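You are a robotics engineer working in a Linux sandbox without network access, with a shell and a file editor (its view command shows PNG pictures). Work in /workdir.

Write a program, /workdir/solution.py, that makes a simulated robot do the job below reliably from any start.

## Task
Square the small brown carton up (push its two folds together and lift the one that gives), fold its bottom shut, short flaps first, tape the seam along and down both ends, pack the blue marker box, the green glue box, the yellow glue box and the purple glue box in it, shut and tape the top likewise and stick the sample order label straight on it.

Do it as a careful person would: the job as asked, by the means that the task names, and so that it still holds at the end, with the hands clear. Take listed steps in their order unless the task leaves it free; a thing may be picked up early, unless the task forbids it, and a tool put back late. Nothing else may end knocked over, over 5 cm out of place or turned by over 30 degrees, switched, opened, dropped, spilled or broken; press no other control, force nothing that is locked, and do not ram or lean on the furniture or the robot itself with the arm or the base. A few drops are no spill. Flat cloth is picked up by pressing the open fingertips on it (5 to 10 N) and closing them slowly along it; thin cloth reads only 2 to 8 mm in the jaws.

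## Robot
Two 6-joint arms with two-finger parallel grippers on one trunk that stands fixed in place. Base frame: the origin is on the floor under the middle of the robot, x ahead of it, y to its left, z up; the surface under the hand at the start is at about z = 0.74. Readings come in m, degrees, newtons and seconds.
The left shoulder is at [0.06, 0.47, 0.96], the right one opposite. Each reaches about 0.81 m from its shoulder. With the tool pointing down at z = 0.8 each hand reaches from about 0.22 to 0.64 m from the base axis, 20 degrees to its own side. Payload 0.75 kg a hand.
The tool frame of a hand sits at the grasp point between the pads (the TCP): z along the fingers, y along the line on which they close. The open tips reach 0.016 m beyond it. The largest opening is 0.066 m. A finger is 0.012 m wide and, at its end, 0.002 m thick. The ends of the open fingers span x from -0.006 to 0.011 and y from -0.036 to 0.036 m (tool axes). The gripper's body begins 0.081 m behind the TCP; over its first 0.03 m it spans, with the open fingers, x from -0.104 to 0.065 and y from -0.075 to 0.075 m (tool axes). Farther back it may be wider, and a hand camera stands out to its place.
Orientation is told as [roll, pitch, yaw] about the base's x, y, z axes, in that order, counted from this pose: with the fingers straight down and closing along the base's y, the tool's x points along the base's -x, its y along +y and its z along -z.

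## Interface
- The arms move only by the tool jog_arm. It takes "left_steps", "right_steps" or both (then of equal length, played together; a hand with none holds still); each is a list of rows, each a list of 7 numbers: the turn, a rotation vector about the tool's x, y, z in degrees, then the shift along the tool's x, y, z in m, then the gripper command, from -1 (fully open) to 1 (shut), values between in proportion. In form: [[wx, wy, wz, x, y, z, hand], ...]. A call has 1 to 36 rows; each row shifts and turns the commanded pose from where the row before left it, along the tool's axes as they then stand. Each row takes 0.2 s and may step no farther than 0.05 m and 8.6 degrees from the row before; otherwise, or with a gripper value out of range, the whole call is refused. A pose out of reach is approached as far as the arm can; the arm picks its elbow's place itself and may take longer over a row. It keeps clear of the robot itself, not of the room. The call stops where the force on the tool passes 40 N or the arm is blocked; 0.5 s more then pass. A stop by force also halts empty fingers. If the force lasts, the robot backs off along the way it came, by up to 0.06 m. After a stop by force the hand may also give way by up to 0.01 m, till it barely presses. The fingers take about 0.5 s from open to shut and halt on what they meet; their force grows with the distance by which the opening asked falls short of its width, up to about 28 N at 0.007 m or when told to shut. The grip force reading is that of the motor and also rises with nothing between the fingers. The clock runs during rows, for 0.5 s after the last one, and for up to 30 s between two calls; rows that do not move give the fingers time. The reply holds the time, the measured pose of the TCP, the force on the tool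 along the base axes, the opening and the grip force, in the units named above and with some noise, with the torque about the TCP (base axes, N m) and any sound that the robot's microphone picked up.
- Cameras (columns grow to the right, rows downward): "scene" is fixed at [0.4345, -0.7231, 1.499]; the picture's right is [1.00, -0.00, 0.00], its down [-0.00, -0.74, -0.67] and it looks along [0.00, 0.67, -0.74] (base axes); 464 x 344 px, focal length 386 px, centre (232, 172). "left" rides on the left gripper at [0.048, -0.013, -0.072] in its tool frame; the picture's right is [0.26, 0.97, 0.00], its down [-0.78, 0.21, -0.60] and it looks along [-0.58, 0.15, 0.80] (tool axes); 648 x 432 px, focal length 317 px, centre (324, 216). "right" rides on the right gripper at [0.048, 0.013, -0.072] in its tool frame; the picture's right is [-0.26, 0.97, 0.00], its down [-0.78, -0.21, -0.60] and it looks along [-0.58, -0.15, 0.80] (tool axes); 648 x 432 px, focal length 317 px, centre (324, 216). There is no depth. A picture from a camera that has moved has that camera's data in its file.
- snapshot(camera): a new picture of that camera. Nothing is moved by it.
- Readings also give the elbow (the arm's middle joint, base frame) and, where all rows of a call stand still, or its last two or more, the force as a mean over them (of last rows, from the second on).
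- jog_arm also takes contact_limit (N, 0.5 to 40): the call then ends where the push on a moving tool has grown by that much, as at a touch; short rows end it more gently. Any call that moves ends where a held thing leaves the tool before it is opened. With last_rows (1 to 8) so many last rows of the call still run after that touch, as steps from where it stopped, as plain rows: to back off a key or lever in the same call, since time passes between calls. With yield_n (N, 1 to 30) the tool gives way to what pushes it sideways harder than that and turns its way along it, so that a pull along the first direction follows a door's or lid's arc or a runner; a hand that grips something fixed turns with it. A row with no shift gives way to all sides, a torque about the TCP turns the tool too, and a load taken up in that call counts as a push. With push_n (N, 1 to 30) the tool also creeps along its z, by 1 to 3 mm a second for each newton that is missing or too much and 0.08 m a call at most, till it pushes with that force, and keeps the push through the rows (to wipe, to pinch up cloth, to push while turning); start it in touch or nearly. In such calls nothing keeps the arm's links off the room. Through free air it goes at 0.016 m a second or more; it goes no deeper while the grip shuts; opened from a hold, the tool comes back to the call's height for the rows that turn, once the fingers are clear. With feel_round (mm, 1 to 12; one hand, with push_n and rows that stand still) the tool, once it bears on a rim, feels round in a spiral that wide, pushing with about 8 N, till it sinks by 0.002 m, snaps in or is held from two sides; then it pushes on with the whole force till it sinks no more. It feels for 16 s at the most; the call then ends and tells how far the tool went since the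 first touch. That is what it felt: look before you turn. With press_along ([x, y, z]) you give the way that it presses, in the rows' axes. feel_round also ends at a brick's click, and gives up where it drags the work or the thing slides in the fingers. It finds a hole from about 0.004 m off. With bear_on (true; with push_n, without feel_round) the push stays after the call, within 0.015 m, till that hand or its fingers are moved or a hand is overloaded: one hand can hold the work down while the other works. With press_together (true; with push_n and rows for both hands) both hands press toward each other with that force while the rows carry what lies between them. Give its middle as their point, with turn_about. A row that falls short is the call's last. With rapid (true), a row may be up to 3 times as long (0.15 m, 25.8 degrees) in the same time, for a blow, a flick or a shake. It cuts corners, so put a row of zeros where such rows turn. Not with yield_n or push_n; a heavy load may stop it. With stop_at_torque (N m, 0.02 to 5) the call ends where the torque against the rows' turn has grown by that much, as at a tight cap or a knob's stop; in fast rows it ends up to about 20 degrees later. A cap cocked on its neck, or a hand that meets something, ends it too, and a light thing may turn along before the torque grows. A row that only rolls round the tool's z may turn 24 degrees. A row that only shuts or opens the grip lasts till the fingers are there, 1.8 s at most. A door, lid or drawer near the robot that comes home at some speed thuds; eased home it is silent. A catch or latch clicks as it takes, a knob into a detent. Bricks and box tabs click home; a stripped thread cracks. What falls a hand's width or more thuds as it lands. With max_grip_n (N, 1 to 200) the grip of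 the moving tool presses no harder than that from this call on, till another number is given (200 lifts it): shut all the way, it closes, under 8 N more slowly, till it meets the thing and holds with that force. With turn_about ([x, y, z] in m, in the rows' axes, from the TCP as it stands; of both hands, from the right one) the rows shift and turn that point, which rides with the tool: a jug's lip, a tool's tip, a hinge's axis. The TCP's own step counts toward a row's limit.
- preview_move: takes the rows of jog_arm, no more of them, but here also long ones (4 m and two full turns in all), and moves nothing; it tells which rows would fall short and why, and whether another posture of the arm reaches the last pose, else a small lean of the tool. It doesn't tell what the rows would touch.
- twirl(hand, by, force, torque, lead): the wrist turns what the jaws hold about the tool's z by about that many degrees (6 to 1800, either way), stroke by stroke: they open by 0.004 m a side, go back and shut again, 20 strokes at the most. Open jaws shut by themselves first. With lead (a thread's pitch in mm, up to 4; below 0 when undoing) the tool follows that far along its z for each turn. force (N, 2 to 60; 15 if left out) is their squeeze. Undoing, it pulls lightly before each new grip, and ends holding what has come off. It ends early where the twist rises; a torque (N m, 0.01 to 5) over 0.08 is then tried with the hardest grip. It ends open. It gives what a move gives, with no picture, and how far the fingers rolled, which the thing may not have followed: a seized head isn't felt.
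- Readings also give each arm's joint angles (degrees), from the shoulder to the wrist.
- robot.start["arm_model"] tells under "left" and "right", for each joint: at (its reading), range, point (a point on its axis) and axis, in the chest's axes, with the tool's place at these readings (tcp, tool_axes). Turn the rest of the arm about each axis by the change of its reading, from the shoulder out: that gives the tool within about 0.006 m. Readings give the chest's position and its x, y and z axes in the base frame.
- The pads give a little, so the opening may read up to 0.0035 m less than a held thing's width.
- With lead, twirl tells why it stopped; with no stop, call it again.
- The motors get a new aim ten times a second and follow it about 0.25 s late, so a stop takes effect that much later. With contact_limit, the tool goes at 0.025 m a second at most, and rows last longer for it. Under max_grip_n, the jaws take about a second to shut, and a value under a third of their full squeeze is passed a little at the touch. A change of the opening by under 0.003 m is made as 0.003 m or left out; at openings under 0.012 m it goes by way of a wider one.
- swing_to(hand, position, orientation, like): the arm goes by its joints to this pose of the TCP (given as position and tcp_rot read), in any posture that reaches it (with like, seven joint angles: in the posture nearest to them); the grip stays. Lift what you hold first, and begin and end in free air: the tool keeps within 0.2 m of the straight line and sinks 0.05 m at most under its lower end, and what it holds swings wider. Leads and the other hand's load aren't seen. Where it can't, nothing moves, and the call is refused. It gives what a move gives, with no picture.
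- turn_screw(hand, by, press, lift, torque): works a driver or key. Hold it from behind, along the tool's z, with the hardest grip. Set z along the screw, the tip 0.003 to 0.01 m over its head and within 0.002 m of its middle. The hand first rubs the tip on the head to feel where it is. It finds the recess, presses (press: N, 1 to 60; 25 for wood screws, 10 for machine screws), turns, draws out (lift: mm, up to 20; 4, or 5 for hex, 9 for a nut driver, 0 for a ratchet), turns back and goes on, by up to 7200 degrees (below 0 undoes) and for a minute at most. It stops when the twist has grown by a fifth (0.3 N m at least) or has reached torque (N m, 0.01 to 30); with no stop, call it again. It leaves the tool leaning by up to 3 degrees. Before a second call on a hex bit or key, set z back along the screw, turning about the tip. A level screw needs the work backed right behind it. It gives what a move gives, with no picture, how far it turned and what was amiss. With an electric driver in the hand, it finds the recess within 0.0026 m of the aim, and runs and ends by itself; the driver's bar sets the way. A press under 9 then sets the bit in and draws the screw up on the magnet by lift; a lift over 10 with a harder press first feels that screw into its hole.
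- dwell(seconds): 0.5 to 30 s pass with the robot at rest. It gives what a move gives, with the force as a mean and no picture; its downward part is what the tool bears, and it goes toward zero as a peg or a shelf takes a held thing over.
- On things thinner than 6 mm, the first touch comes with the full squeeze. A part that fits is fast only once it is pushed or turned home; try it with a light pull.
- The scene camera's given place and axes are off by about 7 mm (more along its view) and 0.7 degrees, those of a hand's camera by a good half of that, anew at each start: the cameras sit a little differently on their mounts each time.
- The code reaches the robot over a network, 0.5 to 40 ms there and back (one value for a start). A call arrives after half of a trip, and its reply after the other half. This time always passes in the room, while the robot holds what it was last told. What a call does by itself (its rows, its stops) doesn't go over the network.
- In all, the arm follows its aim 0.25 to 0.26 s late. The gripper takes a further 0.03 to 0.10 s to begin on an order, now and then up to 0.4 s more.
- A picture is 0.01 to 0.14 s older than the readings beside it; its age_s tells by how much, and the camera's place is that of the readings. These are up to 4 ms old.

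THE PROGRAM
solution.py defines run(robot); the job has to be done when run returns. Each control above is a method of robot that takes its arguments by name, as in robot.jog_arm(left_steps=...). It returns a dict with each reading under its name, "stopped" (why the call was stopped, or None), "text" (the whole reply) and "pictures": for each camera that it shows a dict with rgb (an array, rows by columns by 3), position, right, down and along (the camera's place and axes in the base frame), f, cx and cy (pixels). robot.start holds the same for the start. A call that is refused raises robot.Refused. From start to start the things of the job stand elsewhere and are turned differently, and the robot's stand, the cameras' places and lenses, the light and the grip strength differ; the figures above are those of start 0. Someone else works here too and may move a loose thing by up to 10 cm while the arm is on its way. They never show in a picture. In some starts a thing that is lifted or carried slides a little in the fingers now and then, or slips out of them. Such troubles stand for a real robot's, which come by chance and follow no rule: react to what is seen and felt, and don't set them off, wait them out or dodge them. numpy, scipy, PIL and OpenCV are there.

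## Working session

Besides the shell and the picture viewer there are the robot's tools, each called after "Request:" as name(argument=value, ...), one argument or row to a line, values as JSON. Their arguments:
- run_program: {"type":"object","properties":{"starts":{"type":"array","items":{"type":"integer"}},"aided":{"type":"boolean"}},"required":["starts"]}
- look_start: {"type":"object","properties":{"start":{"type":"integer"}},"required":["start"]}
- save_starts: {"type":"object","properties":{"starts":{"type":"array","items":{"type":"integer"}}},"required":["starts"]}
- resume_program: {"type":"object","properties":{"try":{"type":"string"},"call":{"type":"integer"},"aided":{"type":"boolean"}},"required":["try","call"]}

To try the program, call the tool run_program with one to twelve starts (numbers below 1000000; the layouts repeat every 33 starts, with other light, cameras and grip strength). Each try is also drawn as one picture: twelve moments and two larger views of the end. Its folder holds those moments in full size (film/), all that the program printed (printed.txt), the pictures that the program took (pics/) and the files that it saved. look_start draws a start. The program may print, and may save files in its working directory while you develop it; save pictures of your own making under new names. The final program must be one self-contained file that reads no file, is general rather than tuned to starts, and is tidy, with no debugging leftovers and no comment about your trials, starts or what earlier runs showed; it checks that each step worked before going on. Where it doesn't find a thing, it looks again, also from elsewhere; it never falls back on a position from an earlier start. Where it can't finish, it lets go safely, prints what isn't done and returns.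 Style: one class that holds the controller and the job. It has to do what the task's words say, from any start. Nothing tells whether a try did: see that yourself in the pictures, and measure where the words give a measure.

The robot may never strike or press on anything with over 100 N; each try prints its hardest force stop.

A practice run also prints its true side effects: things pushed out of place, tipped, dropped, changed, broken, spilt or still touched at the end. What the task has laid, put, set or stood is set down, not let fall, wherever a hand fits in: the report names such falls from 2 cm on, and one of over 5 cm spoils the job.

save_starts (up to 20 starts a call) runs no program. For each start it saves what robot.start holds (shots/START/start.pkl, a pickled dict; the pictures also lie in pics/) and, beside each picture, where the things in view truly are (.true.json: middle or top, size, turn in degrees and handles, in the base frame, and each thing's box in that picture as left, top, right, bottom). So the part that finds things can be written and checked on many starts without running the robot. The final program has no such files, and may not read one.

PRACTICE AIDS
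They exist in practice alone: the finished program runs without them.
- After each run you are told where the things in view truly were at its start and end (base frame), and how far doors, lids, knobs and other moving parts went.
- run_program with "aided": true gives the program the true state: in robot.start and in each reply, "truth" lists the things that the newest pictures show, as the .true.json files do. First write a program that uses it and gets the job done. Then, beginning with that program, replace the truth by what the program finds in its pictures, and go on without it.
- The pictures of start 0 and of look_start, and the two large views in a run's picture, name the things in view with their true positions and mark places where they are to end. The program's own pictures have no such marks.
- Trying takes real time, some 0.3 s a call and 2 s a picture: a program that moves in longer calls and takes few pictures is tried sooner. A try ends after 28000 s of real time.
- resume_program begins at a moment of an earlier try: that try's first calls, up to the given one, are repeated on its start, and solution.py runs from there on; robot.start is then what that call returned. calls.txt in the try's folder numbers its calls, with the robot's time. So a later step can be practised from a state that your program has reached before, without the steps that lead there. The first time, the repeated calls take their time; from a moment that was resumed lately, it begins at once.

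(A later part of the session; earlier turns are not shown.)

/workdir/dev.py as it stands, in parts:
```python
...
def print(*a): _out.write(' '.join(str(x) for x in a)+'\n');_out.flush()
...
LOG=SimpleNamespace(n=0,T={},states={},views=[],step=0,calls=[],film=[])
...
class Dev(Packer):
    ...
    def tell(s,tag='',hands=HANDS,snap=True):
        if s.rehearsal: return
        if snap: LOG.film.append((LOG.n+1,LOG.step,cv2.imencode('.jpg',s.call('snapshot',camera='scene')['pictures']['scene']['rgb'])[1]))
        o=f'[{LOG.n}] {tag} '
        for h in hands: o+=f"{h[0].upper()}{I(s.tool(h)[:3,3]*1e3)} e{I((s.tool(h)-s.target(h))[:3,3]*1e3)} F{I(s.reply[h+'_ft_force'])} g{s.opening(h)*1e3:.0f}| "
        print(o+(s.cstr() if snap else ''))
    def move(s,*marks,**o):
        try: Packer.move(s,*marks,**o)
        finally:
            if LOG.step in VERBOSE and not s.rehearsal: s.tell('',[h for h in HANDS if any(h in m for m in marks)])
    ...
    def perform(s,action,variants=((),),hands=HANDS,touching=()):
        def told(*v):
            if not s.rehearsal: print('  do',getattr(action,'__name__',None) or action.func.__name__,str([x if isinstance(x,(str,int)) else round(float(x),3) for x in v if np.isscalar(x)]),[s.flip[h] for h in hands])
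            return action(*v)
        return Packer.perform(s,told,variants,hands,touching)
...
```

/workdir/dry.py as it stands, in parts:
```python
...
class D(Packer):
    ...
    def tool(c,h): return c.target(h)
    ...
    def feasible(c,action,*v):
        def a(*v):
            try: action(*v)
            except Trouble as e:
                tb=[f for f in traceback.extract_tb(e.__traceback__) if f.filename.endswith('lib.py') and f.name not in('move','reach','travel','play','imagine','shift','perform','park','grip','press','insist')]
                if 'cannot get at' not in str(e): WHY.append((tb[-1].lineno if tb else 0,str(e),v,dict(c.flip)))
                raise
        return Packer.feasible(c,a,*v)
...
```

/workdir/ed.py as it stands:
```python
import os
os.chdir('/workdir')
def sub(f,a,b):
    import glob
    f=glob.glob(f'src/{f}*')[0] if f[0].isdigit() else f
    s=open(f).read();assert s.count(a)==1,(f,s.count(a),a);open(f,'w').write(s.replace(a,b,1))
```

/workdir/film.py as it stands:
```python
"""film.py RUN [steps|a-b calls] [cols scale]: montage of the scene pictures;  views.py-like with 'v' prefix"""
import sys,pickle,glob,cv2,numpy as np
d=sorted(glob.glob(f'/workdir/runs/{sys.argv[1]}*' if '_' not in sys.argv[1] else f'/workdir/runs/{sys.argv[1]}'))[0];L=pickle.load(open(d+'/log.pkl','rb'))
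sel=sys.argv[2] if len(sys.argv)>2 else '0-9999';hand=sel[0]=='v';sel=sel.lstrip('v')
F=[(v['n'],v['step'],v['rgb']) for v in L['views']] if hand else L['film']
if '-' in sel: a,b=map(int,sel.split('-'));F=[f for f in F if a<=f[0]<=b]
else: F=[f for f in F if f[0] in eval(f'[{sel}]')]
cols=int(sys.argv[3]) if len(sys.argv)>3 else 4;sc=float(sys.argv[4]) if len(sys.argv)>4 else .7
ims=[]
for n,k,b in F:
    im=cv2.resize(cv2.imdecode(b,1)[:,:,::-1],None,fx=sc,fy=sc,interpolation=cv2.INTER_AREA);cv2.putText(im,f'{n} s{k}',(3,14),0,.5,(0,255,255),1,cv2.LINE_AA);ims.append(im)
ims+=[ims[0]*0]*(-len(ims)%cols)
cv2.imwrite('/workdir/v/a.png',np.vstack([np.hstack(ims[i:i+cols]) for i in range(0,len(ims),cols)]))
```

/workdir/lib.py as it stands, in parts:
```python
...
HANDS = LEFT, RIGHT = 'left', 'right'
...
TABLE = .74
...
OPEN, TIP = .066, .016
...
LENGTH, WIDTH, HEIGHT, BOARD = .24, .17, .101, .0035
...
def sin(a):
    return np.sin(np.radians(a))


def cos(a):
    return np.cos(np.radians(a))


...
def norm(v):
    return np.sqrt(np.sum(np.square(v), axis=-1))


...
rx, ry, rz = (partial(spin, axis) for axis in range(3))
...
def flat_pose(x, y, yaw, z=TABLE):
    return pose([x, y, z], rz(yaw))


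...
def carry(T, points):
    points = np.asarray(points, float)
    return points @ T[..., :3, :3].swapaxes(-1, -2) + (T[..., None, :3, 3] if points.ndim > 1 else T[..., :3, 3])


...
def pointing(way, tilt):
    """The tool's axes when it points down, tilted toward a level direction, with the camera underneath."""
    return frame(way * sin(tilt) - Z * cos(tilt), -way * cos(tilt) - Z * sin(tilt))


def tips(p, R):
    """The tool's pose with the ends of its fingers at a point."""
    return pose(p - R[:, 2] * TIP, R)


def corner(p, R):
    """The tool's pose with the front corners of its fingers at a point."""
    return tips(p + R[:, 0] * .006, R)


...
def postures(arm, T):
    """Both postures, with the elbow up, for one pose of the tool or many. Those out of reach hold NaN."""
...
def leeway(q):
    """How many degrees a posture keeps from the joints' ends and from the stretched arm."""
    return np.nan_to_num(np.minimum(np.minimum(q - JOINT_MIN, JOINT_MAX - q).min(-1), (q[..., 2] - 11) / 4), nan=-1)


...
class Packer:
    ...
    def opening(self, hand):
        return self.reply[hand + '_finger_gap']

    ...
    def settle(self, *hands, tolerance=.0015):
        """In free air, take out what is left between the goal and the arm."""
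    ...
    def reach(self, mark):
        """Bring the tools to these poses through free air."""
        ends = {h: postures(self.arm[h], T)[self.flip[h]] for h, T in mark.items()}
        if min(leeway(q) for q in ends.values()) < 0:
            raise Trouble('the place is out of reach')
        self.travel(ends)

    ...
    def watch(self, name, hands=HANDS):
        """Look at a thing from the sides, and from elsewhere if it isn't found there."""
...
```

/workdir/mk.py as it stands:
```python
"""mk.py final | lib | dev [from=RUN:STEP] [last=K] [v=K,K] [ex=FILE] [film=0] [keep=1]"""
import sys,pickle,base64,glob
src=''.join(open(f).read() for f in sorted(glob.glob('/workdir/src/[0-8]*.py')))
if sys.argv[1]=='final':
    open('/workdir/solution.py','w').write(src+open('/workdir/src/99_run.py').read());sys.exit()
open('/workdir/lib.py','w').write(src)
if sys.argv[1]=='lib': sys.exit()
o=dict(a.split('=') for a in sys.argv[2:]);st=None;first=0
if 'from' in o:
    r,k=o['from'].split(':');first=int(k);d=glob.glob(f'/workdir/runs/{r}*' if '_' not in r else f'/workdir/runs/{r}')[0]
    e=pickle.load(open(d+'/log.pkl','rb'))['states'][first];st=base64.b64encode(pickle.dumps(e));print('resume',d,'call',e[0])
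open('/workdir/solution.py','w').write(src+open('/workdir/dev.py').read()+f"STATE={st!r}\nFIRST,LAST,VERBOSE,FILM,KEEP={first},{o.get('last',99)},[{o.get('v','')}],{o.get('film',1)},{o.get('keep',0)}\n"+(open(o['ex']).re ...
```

```bash
cd /workdir && cat runs/066*/out.txt; cat /tmp/dry.txt
```

```text
== 0 look over the table n0 t0
[38] end B(478,-49,742) y-84 t0 
== 1 make room n38 t44
  do carry_off ['left', 0, 10, 0] [0]
  see 41 yellow  (543,167,86) moved(0,-1,0) err(-1,2,0) 0.99 80
[43]  L(543,167,810) e(0,0,1) F(2,-1,2) g66| 
[45]  L(541,168,760) e(-2,1,-4) F(3,-3,1) g66| 
[48]  L(542,167,827) e(-1,0,-7) F(5,-3,-4) g52| 
  do land [0.38, 0.46, -90] [0]
[52]  L(382,460,759) e(-1,0,-1) F(0,0,2) g52| B(478,-49,742) y-84 t0 
[55]  L(383,462,839) e(1,2,-1) F(0,1,-4) g66| B(478,-49,742) y-84 t0 
  do slide [0] [0, 0]
  see 59 carton  (486,-134,-86,2,0,0,0,0) moved(0,0,-2) err(-1,0,-2) 0.86 179
[61]  L(435,14,769) e(0,1,1) F(-1,1,3) g4| R(457,-286,768) e(-1,0,0) F(2,-1,7) g4| B(478,-49,744) y-84 t1 
[64]  L(418,79,766) e(-2,-1,-2) F(6,-9,1) g4| R(423,-221,770) e(3,-1,2) F(-2,-5,9) g4| B(462,3,742) y-86 t0 
[66]  L(420,82,821) e(0,2,-6) F(0,-1,-3) g4| R(420,-219,825) e(0,1,-2) F(1,0,-3) g4| B(464,3,742) y-88 t0 
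  see 70 carton  (468,-81,-88,2,0,0,0,0) moved(8,-11,2) err(1,1,0) 0.99 358
  do slide [0] [0, 0]
  see 74 carton  (463,-82,-89,2,0,0,0,0) moved(-5,-1,-1) err(-4,0,-1) 0.86 165
[76]  L(421,67,770) e(1,0,2) F(1,-1,2) g4| R(426,-232,768) e(-1,0,0) F(1,0,3) g4| B(464,3,744) y-88 t1 
[79]  L(419,77,767) e(-1,-3,-1) F(6,-8,2) g4| R(423,-222,769) e(3,-2,1) F(-2,-5,9) g3| B(461,13,743) y-88 t0 
[81]  L(420,81,822) e(0,1,-5) F(0,0,-4) g4| R(419,-221,825) e(-1,-1,-2) F(0,0,-3) g4| B(464,12,742) y-89 t0 
  see 85 carton  (466,-71,-89,2,0,0,0,0) moved(6,-1,1) err(1,1,0) 0.99 380
[86] end B(464,12,742) y-89 t0 
== 2 square the carton up n86 t118
  do action [] [0, 0]
  see 90 carton  (463,-71,-89,2,0,0,0,0) moved(-3,0,0) err(-3,2,0) 0.89 338
[92]  L(458,157,766) e(-1,0,1) F(0,0,2) g66| R(465,-299,766) e(-2,1,-1) F(1,0,2) g66| B(464,12,742) y-89 t0 
[94]  L(459,149,758) e(1,0,1) F(-5,4,2) g66| R(468,-292,759) e(1,-1,-1) F(-5,-3,4) g66| B(464,12,742) y-89 t0 
[99]  L(459,143,758) e(1,2,1) F(-5,7,5) g66| R(469,-281,759) e(2,-5,-1) F(-3,-7,2) g66| B(464,15,742) y-88 t0 
[101]  R(467,-280,780) e(0,-9,-4) F(6,-6,-4) g66| B(463,15,748) y-89 t3 
[103]  R(469,-276,811) e(2,-13,-4) F(5,-10,-1) g66| B(465,18,757) y-89 t8 
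[105]  R(469,-273,829) e(3,-17,-4) F(4,-13,0) g66| B(466,20,763) y-89 t10 
[107]  R(472,-269,842) e(6,-23,-3) F(-2,-19,0) g66| B(467,22,767) y-88 t12 
[109]  R(475,-264,853) e(9,-29,-3) F(-3,-24,2) g66| B(469,25,770) y-88 t13 
[110] end B(469,25,770) y-88 t13 
~~~~~~~~~~~~^^^^^^^^^^^^^
  File "solution.py", line 1514, in attempt
    try: Packer.attempt(s,title,step)
         ~~~~~~~~~~~~~~^^^^^^^^^^^^^^
  File "solution.py", line 1442, in attempt
    step()
    ~~~~^^
  File "solution.py", line 1148, in square
    self.perform(action, touching=['carton'])
    ~~~~~~~~~~~~^^^^^^^^^^^^^^^^^^^^^^^^^^^^^
  File "solution.py", line 1507, in perform
    return Packer.perform(s,told,variants,hands,touching)
           ~~~~~~~~~~~~~~^^^^^^^^^^^^^^^^^^^^^^^^^^^^^^^^
  File "solution.py", line 785, in perform
    return action(*variant)
  File "solution.py", line 1506, in told
    return action(*v)
  File "solution.py", line 1135, in action
    self.expect(False, 'the carton does not open')
    ~~~~~~~~~~~^^^^^^^^^^^^^^^^^^^^^^^^^^^^^^^^^^^
  File "solution.py", line 600, in expect
    raise Trouble(trouble)
<run_path>.Trouble: the carton does not open

time 138.3 calls 110
 0 [] FAIL make room: there is no room to square the carton up
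      self.move(at(0), speed=.06) | the left arm would touch something {'stand': (np.float64(0.001), -14)} [0, 0]
      self.move(at(0), speed=.06) | the right arm would touch something {'stand': (np.float64(-0.013), -15)} [0, 0]
 1 [  0.42  -0.14 -62.  ]->[  0.46  -0.07 -90.  ] b(0.36,0.40,0) y(0.52,0.44,0) g(0.52,0.36,0) p(0.30,0.32,0) ok 9s
 2 [] FAIL make room: there is no room to square the carton up
      self.move(at(0), speed=.06) | the left arm would touch something {'stand': (np.float64(-0.02), -14)} [0, 0]
      self.move(at(0, back=.04)) | the left arm would touch something {'stand': (np.float64(-0.01), -14)} [0, 0]
 3 ['y(0.60,0.46,-90)'] FAIL make room: the arms cannot get at it
      self.move(*(at(angle, .02) for angle in range(0, 91, 15)), speed=.1) | the left arm would come to its limits [ 39.  47.  30.  24. 126.  49.] [0, 0]
      self.move(*(at(angle, .02) for angle in range(0, 91, 15)), speed=.1) | the right arm cannot follow its way [0, 1]
4 no carton
 5 [] FAIL make room: there is no room to square the carton up
      self.reach(at(0, back=.07)) | the place is out of reach [0, 0]
      self.move(*(around(.035, .161, angle, 25) for angle in (90, 100)), {** | the right arm cannot follow its way [0, 0]
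 6 [] FAIL make room: there is no room to square the carton up
      self.move(at(0), speed=.06) | the right arm would touch something {'stand': (np.float64(-0.013), -15)} [0, 0]
      self.move(at(0), speed=.06) | the left arm would touch something {'stand': (np.float64(-0.001), -15)} [0, 0]
 7 [] FAIL make room: there is no room to square the carton up
      self.move(at(0), speed=.06) | the left arm would touch something {'stand': (np.float64(-0.001), -15)} [0, 0]
      self.move(at(0), speed=.06) | the left arm would come to its limits [  57.   16.  157. -129.   54.  174.] [0, 0]
 8 [  0.48  -0.01 -90.  ]->[   0.46   -0.01 -100.  ] g(0.46,0.46,-90) b(0.54,0.44,-90) y(0.32,0.32,0) ok 13s
 9 [] FAIL make room: there is no room to square the carton up
      self.move(at(0), speed=.06) | the left arm would touch something {'stand': (np.float64(-0.001), -15)} [0, 0]
      self.move(at(0), speed=.06) | the right arm would touch something {'stand': (np.float64(-0.012), -15)} [0, 0]
10 [  0.51  -0.09 -90.  ]->[   0.46   -0.01 -100.  ] ['b(0.30,0.44,-90)', 'y(0.38,0.46,-90)', 'p(0.48,0.46,-90)'] FAIL stick the label on: the arms cannot get at it
      self.move(at(-.07, 0)) | the right arm would touch something {'stand': (np.float64(0.001), -9)} [0]
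11 ['y(0.30,0.46,-90)'] FAIL make room: the arms cannot get at it
      self.move(*(at(angle, .02) for angle in range(0, 91, 15)), speed=.1) | the left arm would come to its limits [ 39.  47.  30.  24. 126.  49.] [0, 0]
      self.move(*(at(angle, .02) for angle in range(0, 91, 15)), speed=.1) | the right arm cannot follow its way [0, 1]
12 [  0.48  -0.06 -90.  ]->[  0.46  -0.05 -90.  ] y(0.58,0.36,-90) g(0.30,0.42,-90) ok 9s
13 [  0.48  -0.01 -90.  ]->[   0.46   -0.01 -100.  ] b(0.32,0.40,-90) ok 11s
14 [  0.33  -0.14 -99.  ]->[  0.46   0.01 -90.  ] p(0.30,0.40,0) y(0.48,0.44,0) b(0.60,0.40,-90) ok 14s
15 [  0.43  -0.04 -75.  ]->[  0.46  -0.07 -90.  ] y(0.32,0.50,-90) b(0.36,0.38,180) g(0.34,0.54,0) ok 13s
16 [  0.39  -0.07 -86.  ]->[  0.46  -0.01 -90.  ] ['g(0.38,0.44,0)', 'b(0.36,0.32,-90)', 'y(0.52,0.44,0)'] FAIL stick the label on: the arms cannot get at it
      self.move(at(-.07, 0)) | the right arm would touch something {'stand': (np.float64(-0.004), -10)} [1]
      self.reach(at(-.085, .04)) | the right arm would come to its limits [  6.  28. 170. 173.  93.  88.] [0]
17 [  0.48  -0.06 -90.  ]->[  0.46  -0.05 -90.  ] p(0.34,0.40,-90) g(0.42,0.40,-90) y(0.50,0.40,-90) b(0.32,0.40,-90) ok 16s
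18 [   0.43   -0.17 -108.  ]->[  0.46  -0.07 -90.  ] g(0.30,0.44,0) y(0.44,0.40,-90) b(0.52,0.40,-90) ok 11s
19 [  0.5   -0.02 -90.  ]->[  0.5   -0.02 -90.  ] p(0.36,0.56,-90) y(0.36,0.42,-90) ok 5s
20 [] FAIL make room: there is no room to square the carton up
      self.move(*({**left(out, .004), **right(out, .0065)} for out in (.012, | the right arm would touch something {'feeder': (np.float64(-0.003), -15), 'label': (np.float64(-0.003), -14)} [0, 0]
      self.move({**left(.012, .012), **right(.012, .0145)}, speed=.08) | the right arm would touch something {'feeder': (np.float64(-0.022), -24), 'label': (np.float64(-0.023), -20)} [0, 0]
21 [  0.38  -0.11 -90.  ]->[  0.46  -0.03 -90.  ] ['g(0.30,0.44,0)', 'y(0.42,0.40,-90)', 'b(0.56,0.44,0)'] FAIL pack the purple box: there is no free way for the arms
22 [] FAIL make room: there is no room to square the carton up
      self.move(at(0), speed=.06) | the left arm would touch something {'stand': (np.float64(-0.001), -15)} [0, 0]
      self.move(at(0), speed=.06) | the left arm would come to its limits [  57.   16.  157. -129.   54.  174.] [0, 0]
23 [   0.45   -0.12 -102.  ]->[  0.46  -0.05 -90.  ] b(0.26,0.42,-90) y(0.48,0.36,0) ok 9s
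24 [] FAIL make room: there is no room to square the carton up
      self.move(at(0), speed=.06) | the right arm would touch something {'stand': (np.float64(-0.013), -15)} [0, 0]
      self.move(at(0), speed=.06) | the left arm would touch something {'stand': (np.float64(-0.001), -15)} [0, 0]
25 [  0.33  -0.1  -84.  ]->[  0.46  -0.05 -90.  ] g(0.26,0.40,-90) y(0.48,0.44,0) b(0.30,0.26,0) ok 9s
26 [  0.49  -0.13 -84.  ]->[  0.46  -0.07 -90.  ] y(0.38,0.46,-90) g(0.36,0.46,-90) b(0.36,0.44,-90) ok 10s
27 [   0.41   -0.13 -115.  ]->[  0.46  -0.01 -90.  ] ['b(0.30,0.44,-90)', 'p(0.38,0.44,-90)', 'g(0.46,0.44,-90)', 'y(0.30,0.30,0)'] FAIL tape the bottom: the arms cannot get at it
      self.move(at(.04)) | the right arm would touch something {'stand': (np.float64(-0.001), -12)} [0]
28 [] FAIL make room: there is no room to square the carton up
      self.move(at(0), speed=.06) | the left arm would touch something {'stand': (np.float64(-0.02), -14)} [0, 0]
      self.move(at(0), speed=.06) | the right arm would touch something {'stand': (np.float64(-0.02), -15)} [0, 0]
29 [] FAIL make room: there is no room to square the carton up
      self.move(at(0), speed=.06) | the right arm would touch something {'stand': (np.float64(-0.02), -15)} [0, 0]
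      self.move(at(0), speed=.06) | the left arm would touch something {'stand': (np.float64(-0.02), -14)} [0, 0]
30 [  0.43  -0.06 -90.  ]->[   0.46   -0.03 -100.  ] g(0.28,0.30,0) y(0.60,0.36,0) ok 10s
31 ['p(0.30,0.40,-90)', 'g(0.42,0.44,0)', 'y(0.56,0.44,0)'] FAIL make room: the arms cannot get at it
      self.move(*(at(angle, .02) for angle in range(0, 91, 15)), speed=.1) | the left arm would come to its limits [ 39.  47.  30.  24. 126.  49.] [0, 0]
      self.move(*(at(angle, .02) for angle in range(0, 91, 15)), speed=.1) | the right arm cannot follow its way [0, 1]
32 [   0.42   -0.02 -123.  ]->[   0.46    0.01 -100.  ] g(0.30,0.56,-90) y(0.28,0.42,-90) b(0.42,0.58,0) ok 16s
```

```bash
cd /workdir
cat > ex/q1.py <<'E'
def job(c):
    c.touching=['carton','table'];c.flip={LEFT:0,RIGHT:0};LOG.step=2
    def left(out,z,tilt=40): return {LEFT:T@tips(np.array([-.206-out-.002*cos(tilt),0,z+.002*sin(tilt)]),pointing(X,tilt)@rz(LT))}
    def right(out,z,t=18): return {RIGHT:T@corner(np.array([.206+out,0,z+dz]),pointing(-X,t))}
    def around(pivot,radius,angle,tilt): return {RIGHT:T@corner((pivot,0,BOARD+dz)+radius*ry(-angle)@X,pointing(-X,tilt))}
    def low(h): return carry(c.tool(h),[(x,y*(c.opening(h)/2+.002),TIP) for x in(-.006,.011) for y in(-1,1)])[:,2]-TABLE
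    dz=0;dl=0
    for k,(zl,zr,tr) in enumerate(((.0005,.0065,18),(.0005,.0045,18),(.0005,.009,18),(.003,.0045,18),(.0005,.008,28))):
        T=flat_pose(*c.place['carton'][:3]);c.gap={LEFT:0,RIGHT:OPEN}
        for LT in(90,-90):
            if leeway(postures(c.arm[LEFT],left(.012,.05)[LEFT])[0])>5: break
        c.reach({**left(.012,.05),**right(.015,.05)})
        if k==0:
            c.move({**left(.012,.006),**right(.015,.012)},speed=.06);c.move({**left(.012,-.005),**right(.015,0)},speed=.02);c.tell('touch',snap=False);print(LT,low(LEFT)*1e3,low(RIGHT)*1e3)
            dl,dz=low(LEFT).min(),low(RIGHT).min()
        c.move({**left(.012,.01),**right(.012,.016,tr)},speed=.06)
        c.move(*({**left(out,zl+dl),**right(out,zr,tr)} for out in(.012,.004)),speed=.03);c.settle(*HANDS,tolerance=.0007);print('TRIAL',zl,zr,tr,(low(LEFT)-dl)*1e3,(low(RIGHT)-dz)*1e3)
        c.move({**left(-.002,zl+dl),**right(0,zr,tr)},right(-.014,zr,tr),speed=.03)
        for angle,span,tilt in (4,.394,max(tr,22)),(8,.39,30),(11,.385,35),(13,.378,35):
            c.move(around(-.206,span,angle,tilt),speed=.04);D=norm(carry(c.tool(LEFT),(0,0,TIP))-carry(c.tool(RIGHT),(-.006,0,TIP)));c.tell(f'{angle} D{D*1e3:.0f}',[RIGHT])
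            if D<.400 and angle>4: break
        c.move(around(-.206,.40,7,30),around(-.206,.408,3,22),right(.01,.006),right(.015,.05),left(.015,.05),speed=.04)
        c.watch('carton')
E
python3 mk.py dev from=066:2 ex=ex/q1.py
```

```text
resume /workdir/runs/066_start26 call 86
```

Request:
resume_program(
  try="066_start26",
  call=86,
  aided=true,
)

```text
start 26: the program ran to its end; ended at 285 s after 101 calls; force stops 0; side effects: none; picture: runs/067_start26/film.png
truly, at the start (base frame, m): small brown carton middle [0.478, -0.049, 0.742], turned -84.0 degrees; blue marker box middle [0.68, 0.209, 0.76], turned -24.0 degrees; small brown carton inside top [0.433, -0.054, 0.828], turned -84.0 degrees; green glue box middle [0.718, 0.331, 0.761], turned 36.0 degrees; yellow glue box middle [0.544, 0.165, 0.754], turned -94.0 degrees; purple glue box middle [0.562, 0.355, 0.754], turned -4.0 degrees; sample order label middle [0.636, -0.388, 0.815], turned -79.0 degrees; small brown carton left bottom flap middle [0.385, -0.024, 0.749], turned to 0.0 degrees (shut 90.0, open 0.0); small brown carton front bottom flap middle [0.385, -0.059, 0.742], turned to 0.0 degrees (shut 90.0, open 0.0); small brown carton back bottom flap middle [0.402, -0.228, 0.752], turned to 0.0 degrees (shut 90.0, open 0.0); small brown carton left wall middle [0.474, -0.015, 0.749], turned to 2.0 degrees (shut 90.0, open 0.0); small brown carton back wall middle [0.496, -0.218, 0.752], turned to 178.0 degrees (shut 90.0, open 0.0); small brown carton left top flap middle [0.564, -0.005, 0.749], turned to 0.0 degrees (shut 90.0, open 0.0); small brown carton front top flap middle [0.571, -0.04, 0.742], turned to 0.0 degrees (shut 90.0, open 0.0);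 small brown carton back top flap middle [0.589, -0.209, 0.752], turned to 0.0 degrees (shut 90.0, open 0.0)
truly, at the end (base frame, m): small brown carton middle [0.476, 0.015, 0.742], turned -91.0 degrees; blue marker box middle [0.68, 0.209, 0.76], turned -24.0 degrees; small brown carton inside top [0.431, 0.016, 0.828], turned -91.0 degrees; green glue box middle [0.718, 0.331, 0.761], turned 36.0 degrees; yellow glue box middle [0.382, 0.457, 0.754], turned 90.0 degrees; purple glue box middle [0.562, 0.355, 0.754], turned -4.0 degrees; sample order label middle [0.636, -0.388, 0.815], turned -79.0 degrees; small brown carton left bottom flap middle [0.387, 0.053, 0.754], turned to 0.1 degrees (shut 90.0, open 0.0); small brown carton left wall middle [0.477, 0.051, 0.754], turned to 5.5 degrees (shut 90.0, open 0.0); small brown carton back bottom flap middle [0.378, -0.152, 0.762], turned to 0.4 degrees (shut 90.0, open 0.0); small brown carton right wall middle [0.471, -0.19, 0.75], turned to 5.5 degrees (shut 90.0, open 0.0); small brown carton back wall middle [0.472, -0.154, 0.762], turned to 174.5 degrees (shut 90.0, open 0.0); small brown carton front bottom flap middle [0.382, 0.017, 0.742], turned to 0.1 degrees (shut 90.0, open 0.0); small brown carton left top flap middle [0.567, 0.048, 0.754], turned to 0.0 degrees (shut 90.0, open 0.0); small brown carton right top flap middle [0.561, -0.192, 0.75], turned to 0.1 degrees (shut 90.0, open 0.0); small brown carton back top flap middle [0.566, -0.156, 0.762], turned to 0.3 degrees (shut 90.0, open 0.0)
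truly, parts that move: small brown carton left bottom flap turns from 90 (shut) to 0 (open) degrees: 0 at the start, 0 to 0.1 on the way, 0.1 at the end; small brown carton front bottom flap turns from 90 (shut) to 0 (open) degrees: 0 at the start, 0 to 0.1 on the way, 0.1 at the end; small brown carton back bottom flap turns from 90 (shut) to 0 (open) degrees: 0 at the start, 0 to 0.4 on the way, 0.4 at the end; small brown carton left wall turns from 90 (shut) to 0 (open) degrees: 2 at the start, 2 to 28.9 on the way, 5.5 at the end; small brown carton back wall turns from 90 (shut) to 0 (open) degrees: 178 at the start, 151 to 178 on the way, 174.5 at the end; small brown carton left top flap turns from 90 (shut) to 0 (open) degrees: 0 at the start, -0.1 to 0.1 on the way, 0 at the end; small brown carton front top flap turns from 90 (shut) to 0 (open) degrees: 0 at the start, 0 to 0.4 on the way, 0.3 at the end; small brown carton back top flap turns from 90 (shut) to 0 (open) degrees: 0 at the start, 0 to 0.3 on the way, 0.3 at the end
```

```bash
cd /workdir && cat runs/067_start26/out.txt | head -120 && cat ex/q1.py && wc -l src/*.py
```

```text
[90] touch L(464,158,753) e(2,0,4) F(-8,6,9) g0| R(468,-302,758) e(-2,1,5) F(-14,-6,17) g64| 
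90 [-0.733  1.858 -0.679  1.913] [ 4.931  5.15  -0.361 -0.142]
TRIAL 0.0005 0.0065 18 [0.668 3.242 0.585 3.16 ] [6.303 6.349 1.127 1.173]
[98] 4 D408 R(471,-280,779) e(1,-10,-4) F(4,-6,-3) g66| B(466,16,748) y-89 t3 
[100] 8 D407 R(472,-277,804) e(2,-12,-5) F(4,-9,-2) g66| B(467,18,756) y-89 t7 
[102] 11 D407 R(473,-274,822) e(4,-16,-5) F(6,-11,-1) g66| B(468,20,761) y-89 t9 
[104] 13 D407 R(476,-270,834) e(7,-22,-4) F(-1,-18,-1) g66| B(470,22,765) y-89 t11 
  see 109 carton  (468,-71,-89,2,0,0,0,0) moved(2,1,0) err(1,1,0) 0.98 304
TRIAL 0.0005 0.0045 18 [0.556 3.118 0.532 3.094] [6.502 5.865 1.232 0.595]
[119] 4 D408 R(470,-278,774) e(-1,-9,-10) F(4,-10,-3) g66| B(469,17,746) y-91 t2 
[121] 8 D407 R(473,-276,801) e(3,-12,-7) F(5,-11,-2) g66| B(471,19,755) y-90 t6 
[123] 11 D407 R(475,-273,820) e(4,-16,-6) F(4,-14,0) g66| B(472,21,761) y-90 t9 
[125] 13 D408 R(477,-269,832) e(6,-22,-6) F(-2,-20,0) g66| B(474,23,764) y-90 t11 
  see 130 carton  (470,-69,-90,2,0,0,0,0) moved(2,1,-1) err(0,2,0) 0.99 285
TRIAL 0.0005 0.009 18 [0.548 3.116 0.484 3.052] [9.834 9.745 4.513 4.424]
[140] 4 D408 R(470,-279,779) e(2,-11,-4) F(5,-6,-3) g66| B(474,17,746) y-91 t2 
[142] 8 D406 R(471,-274,803) e(2,-11,-5) F(5,-7,-2) g66| B(475,19,744) y-91 t1 LW13 
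[144] 11 D401 R(472,-266,823) e(3,-11,-3) F(4,-8,0) g66| B(475,19,742) y-91 t0 LW23 
[146] 13 D397 R(475,-259,839) e(7,-13,1) F(-1,-11,0) g66| B(475,19,742) y-91 t0 LW29 
  see 151 carton  (478,-69,-89,2,0,0,0,0) moved(8,0,1) err(4,3,1) 0.88 226
TRIAL 0.003 0.0045 18 [2.597 5.162 2.513 5.079] [6.491 5.699 1.343 0.55 ]
[161] 4 D405 R(479,-275,776) e(-1,-8,-8) F(4,-10,-2) g66| B(476,19,742) y-92 t0 LW11 
[163] 8 D398 R(481,-267,804) e(2,-5,-4) F(6,-6,-2) g66| B(477,19,742) y-91 t0 LW21 
  see 168 carton  (476,-69,-91,2,0,0,0,0) moved(-2,0,-1) err(2,2,0) 0.98 248
TRIAL 0.0005 0.008 28 [0.498 3.072 0.488 3.062] [8.475 8.428 0.438 0.391]
[178] 4 D405 R(476,-278,778) e(2,-9,-4) F(2,-7,-3) g66| B(476,16,742) y-91 t0 LW11 
[180] 8 D400 R(476,-270,805) e(2,-8,-3) F(2,-5,-3) g66| B(476,17,742) y-91 t0 LW21 
[182] 11 D396 R(477,-263,822) e(2,-8,-4) F(6,-3,-2) g66| B(476,17,742) y-91 t0 LW27 
  see 187 carton  (477,-67,-90,2,0,0,0,0) moved(1,2,0) err(3,3,1) 0.90 227
time 285.2 calls 187
def job(c):
    c.touching=['carton','table'];c.flip={LEFT:0,RIGHT:0};LOG.step=2
    def left(out,z,tilt=40): return {LEFT:T@tips(np.array([-.206-out-.002*cos(tilt),0,z+.002*sin(tilt)]),pointing(X,tilt)@rz(LT))}
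    def right(out,z,t=18): return {RIGHT:T@corner(np.array([.206+out,0,z+dz]),pointing(-X,t))}
    def around(pivot,radius,angle,tilt): return {RIGHT:T@corner((pivot,0,BOARD+dz)+radius*ry(-angle)@X,pointing(-X,tilt))}
    def low(h): return carry(c.tool(h),[(x,y*(c.opening(h)/2+.002),TIP) for x in(-.006,.011) for y in(-1,1)])[:,2]-TABLE
    dz=0;dl=0
    for k,(zl,zr,tr) in enumerate(((.0005,.0065,18),(.0005,.0045,18),(.0005,.009,18),(.003,.0045,18),(.0005,.008,28))):
        T=flat_pose(*c.place['carton'][:3]);c.gap={LEFT:0,RIGHT:OPEN}
        for LT in(90,-90):
            if leeway(postures(c.arm[LEFT],left(.012,.05)[LEFT])[0])>5: break
        c.reach({**left(.012,.05),**right(.015,.05)})
        if k==0:
            c.move({**left(.012,.006),**right(.015,.012)},speed=.06);c.move({**left(.012,-.005),**right(.015,0)},speed=.02);c.tell('touch',snap=False);print(LT,low(LEFT)*1e3,low(RIGHT)*1e3)
            dl,dz=low(LEFT).min(),low(RIGHT).min()
        c.move({**left(.012,.01),**right(.012,.016,tr)},speed=.06)
        c.move(*({**left(out,zl+dl),**right(out,zr,tr)} for out in(.012,.004)),speed=.03);c.settle(*HANDS,tolerance=.0007);print('TRIAL',zl,zr,tr,(low(LEFT)-dl)*1e3,(low(RIGHT)-dz)*1e3)
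        c.move({**left(-.002,zl+dl),**right(0,zr,tr)},right(-.014,zr,tr),speed=.03)
        for angle,span,tilt in (4,.394,max(tr,22)),(8,.39,30),(11,.385,35),(13,.378,35):
            c.move(around(-.206,span,angle,tilt),speed=.04);D=norm(carry(c.tool(LEFT),(0,0,TIP))-carry(c.tool(RIGHT),(-.006,0,TIP)));c.tell(f'{angle} D{D*1e3:.0f}',[RIGHT])
            if D<.400 and angle>4: break
        c.move(around(-.206,.40,7,30),around(-.206,.408,3,22),right(.01,.006),right(.015,.05),left(.015,.05),speed=.04)
        c.watch('carton')
   66 src/00_head.py
  162 src/05_math.py
  113 src/06_solid.py
   68 src/07_calibration.py
  141 src/08_vision.py
  179 src/10_motion.py
  122 src/20_plan.py
  106 src/30_see.py
  108 src/40_boxes.py
  217 src/50_carton.py
   86 src/60_tape.py
   52 src/70_label.py
   26 src/80_job.py
 1446 total
```

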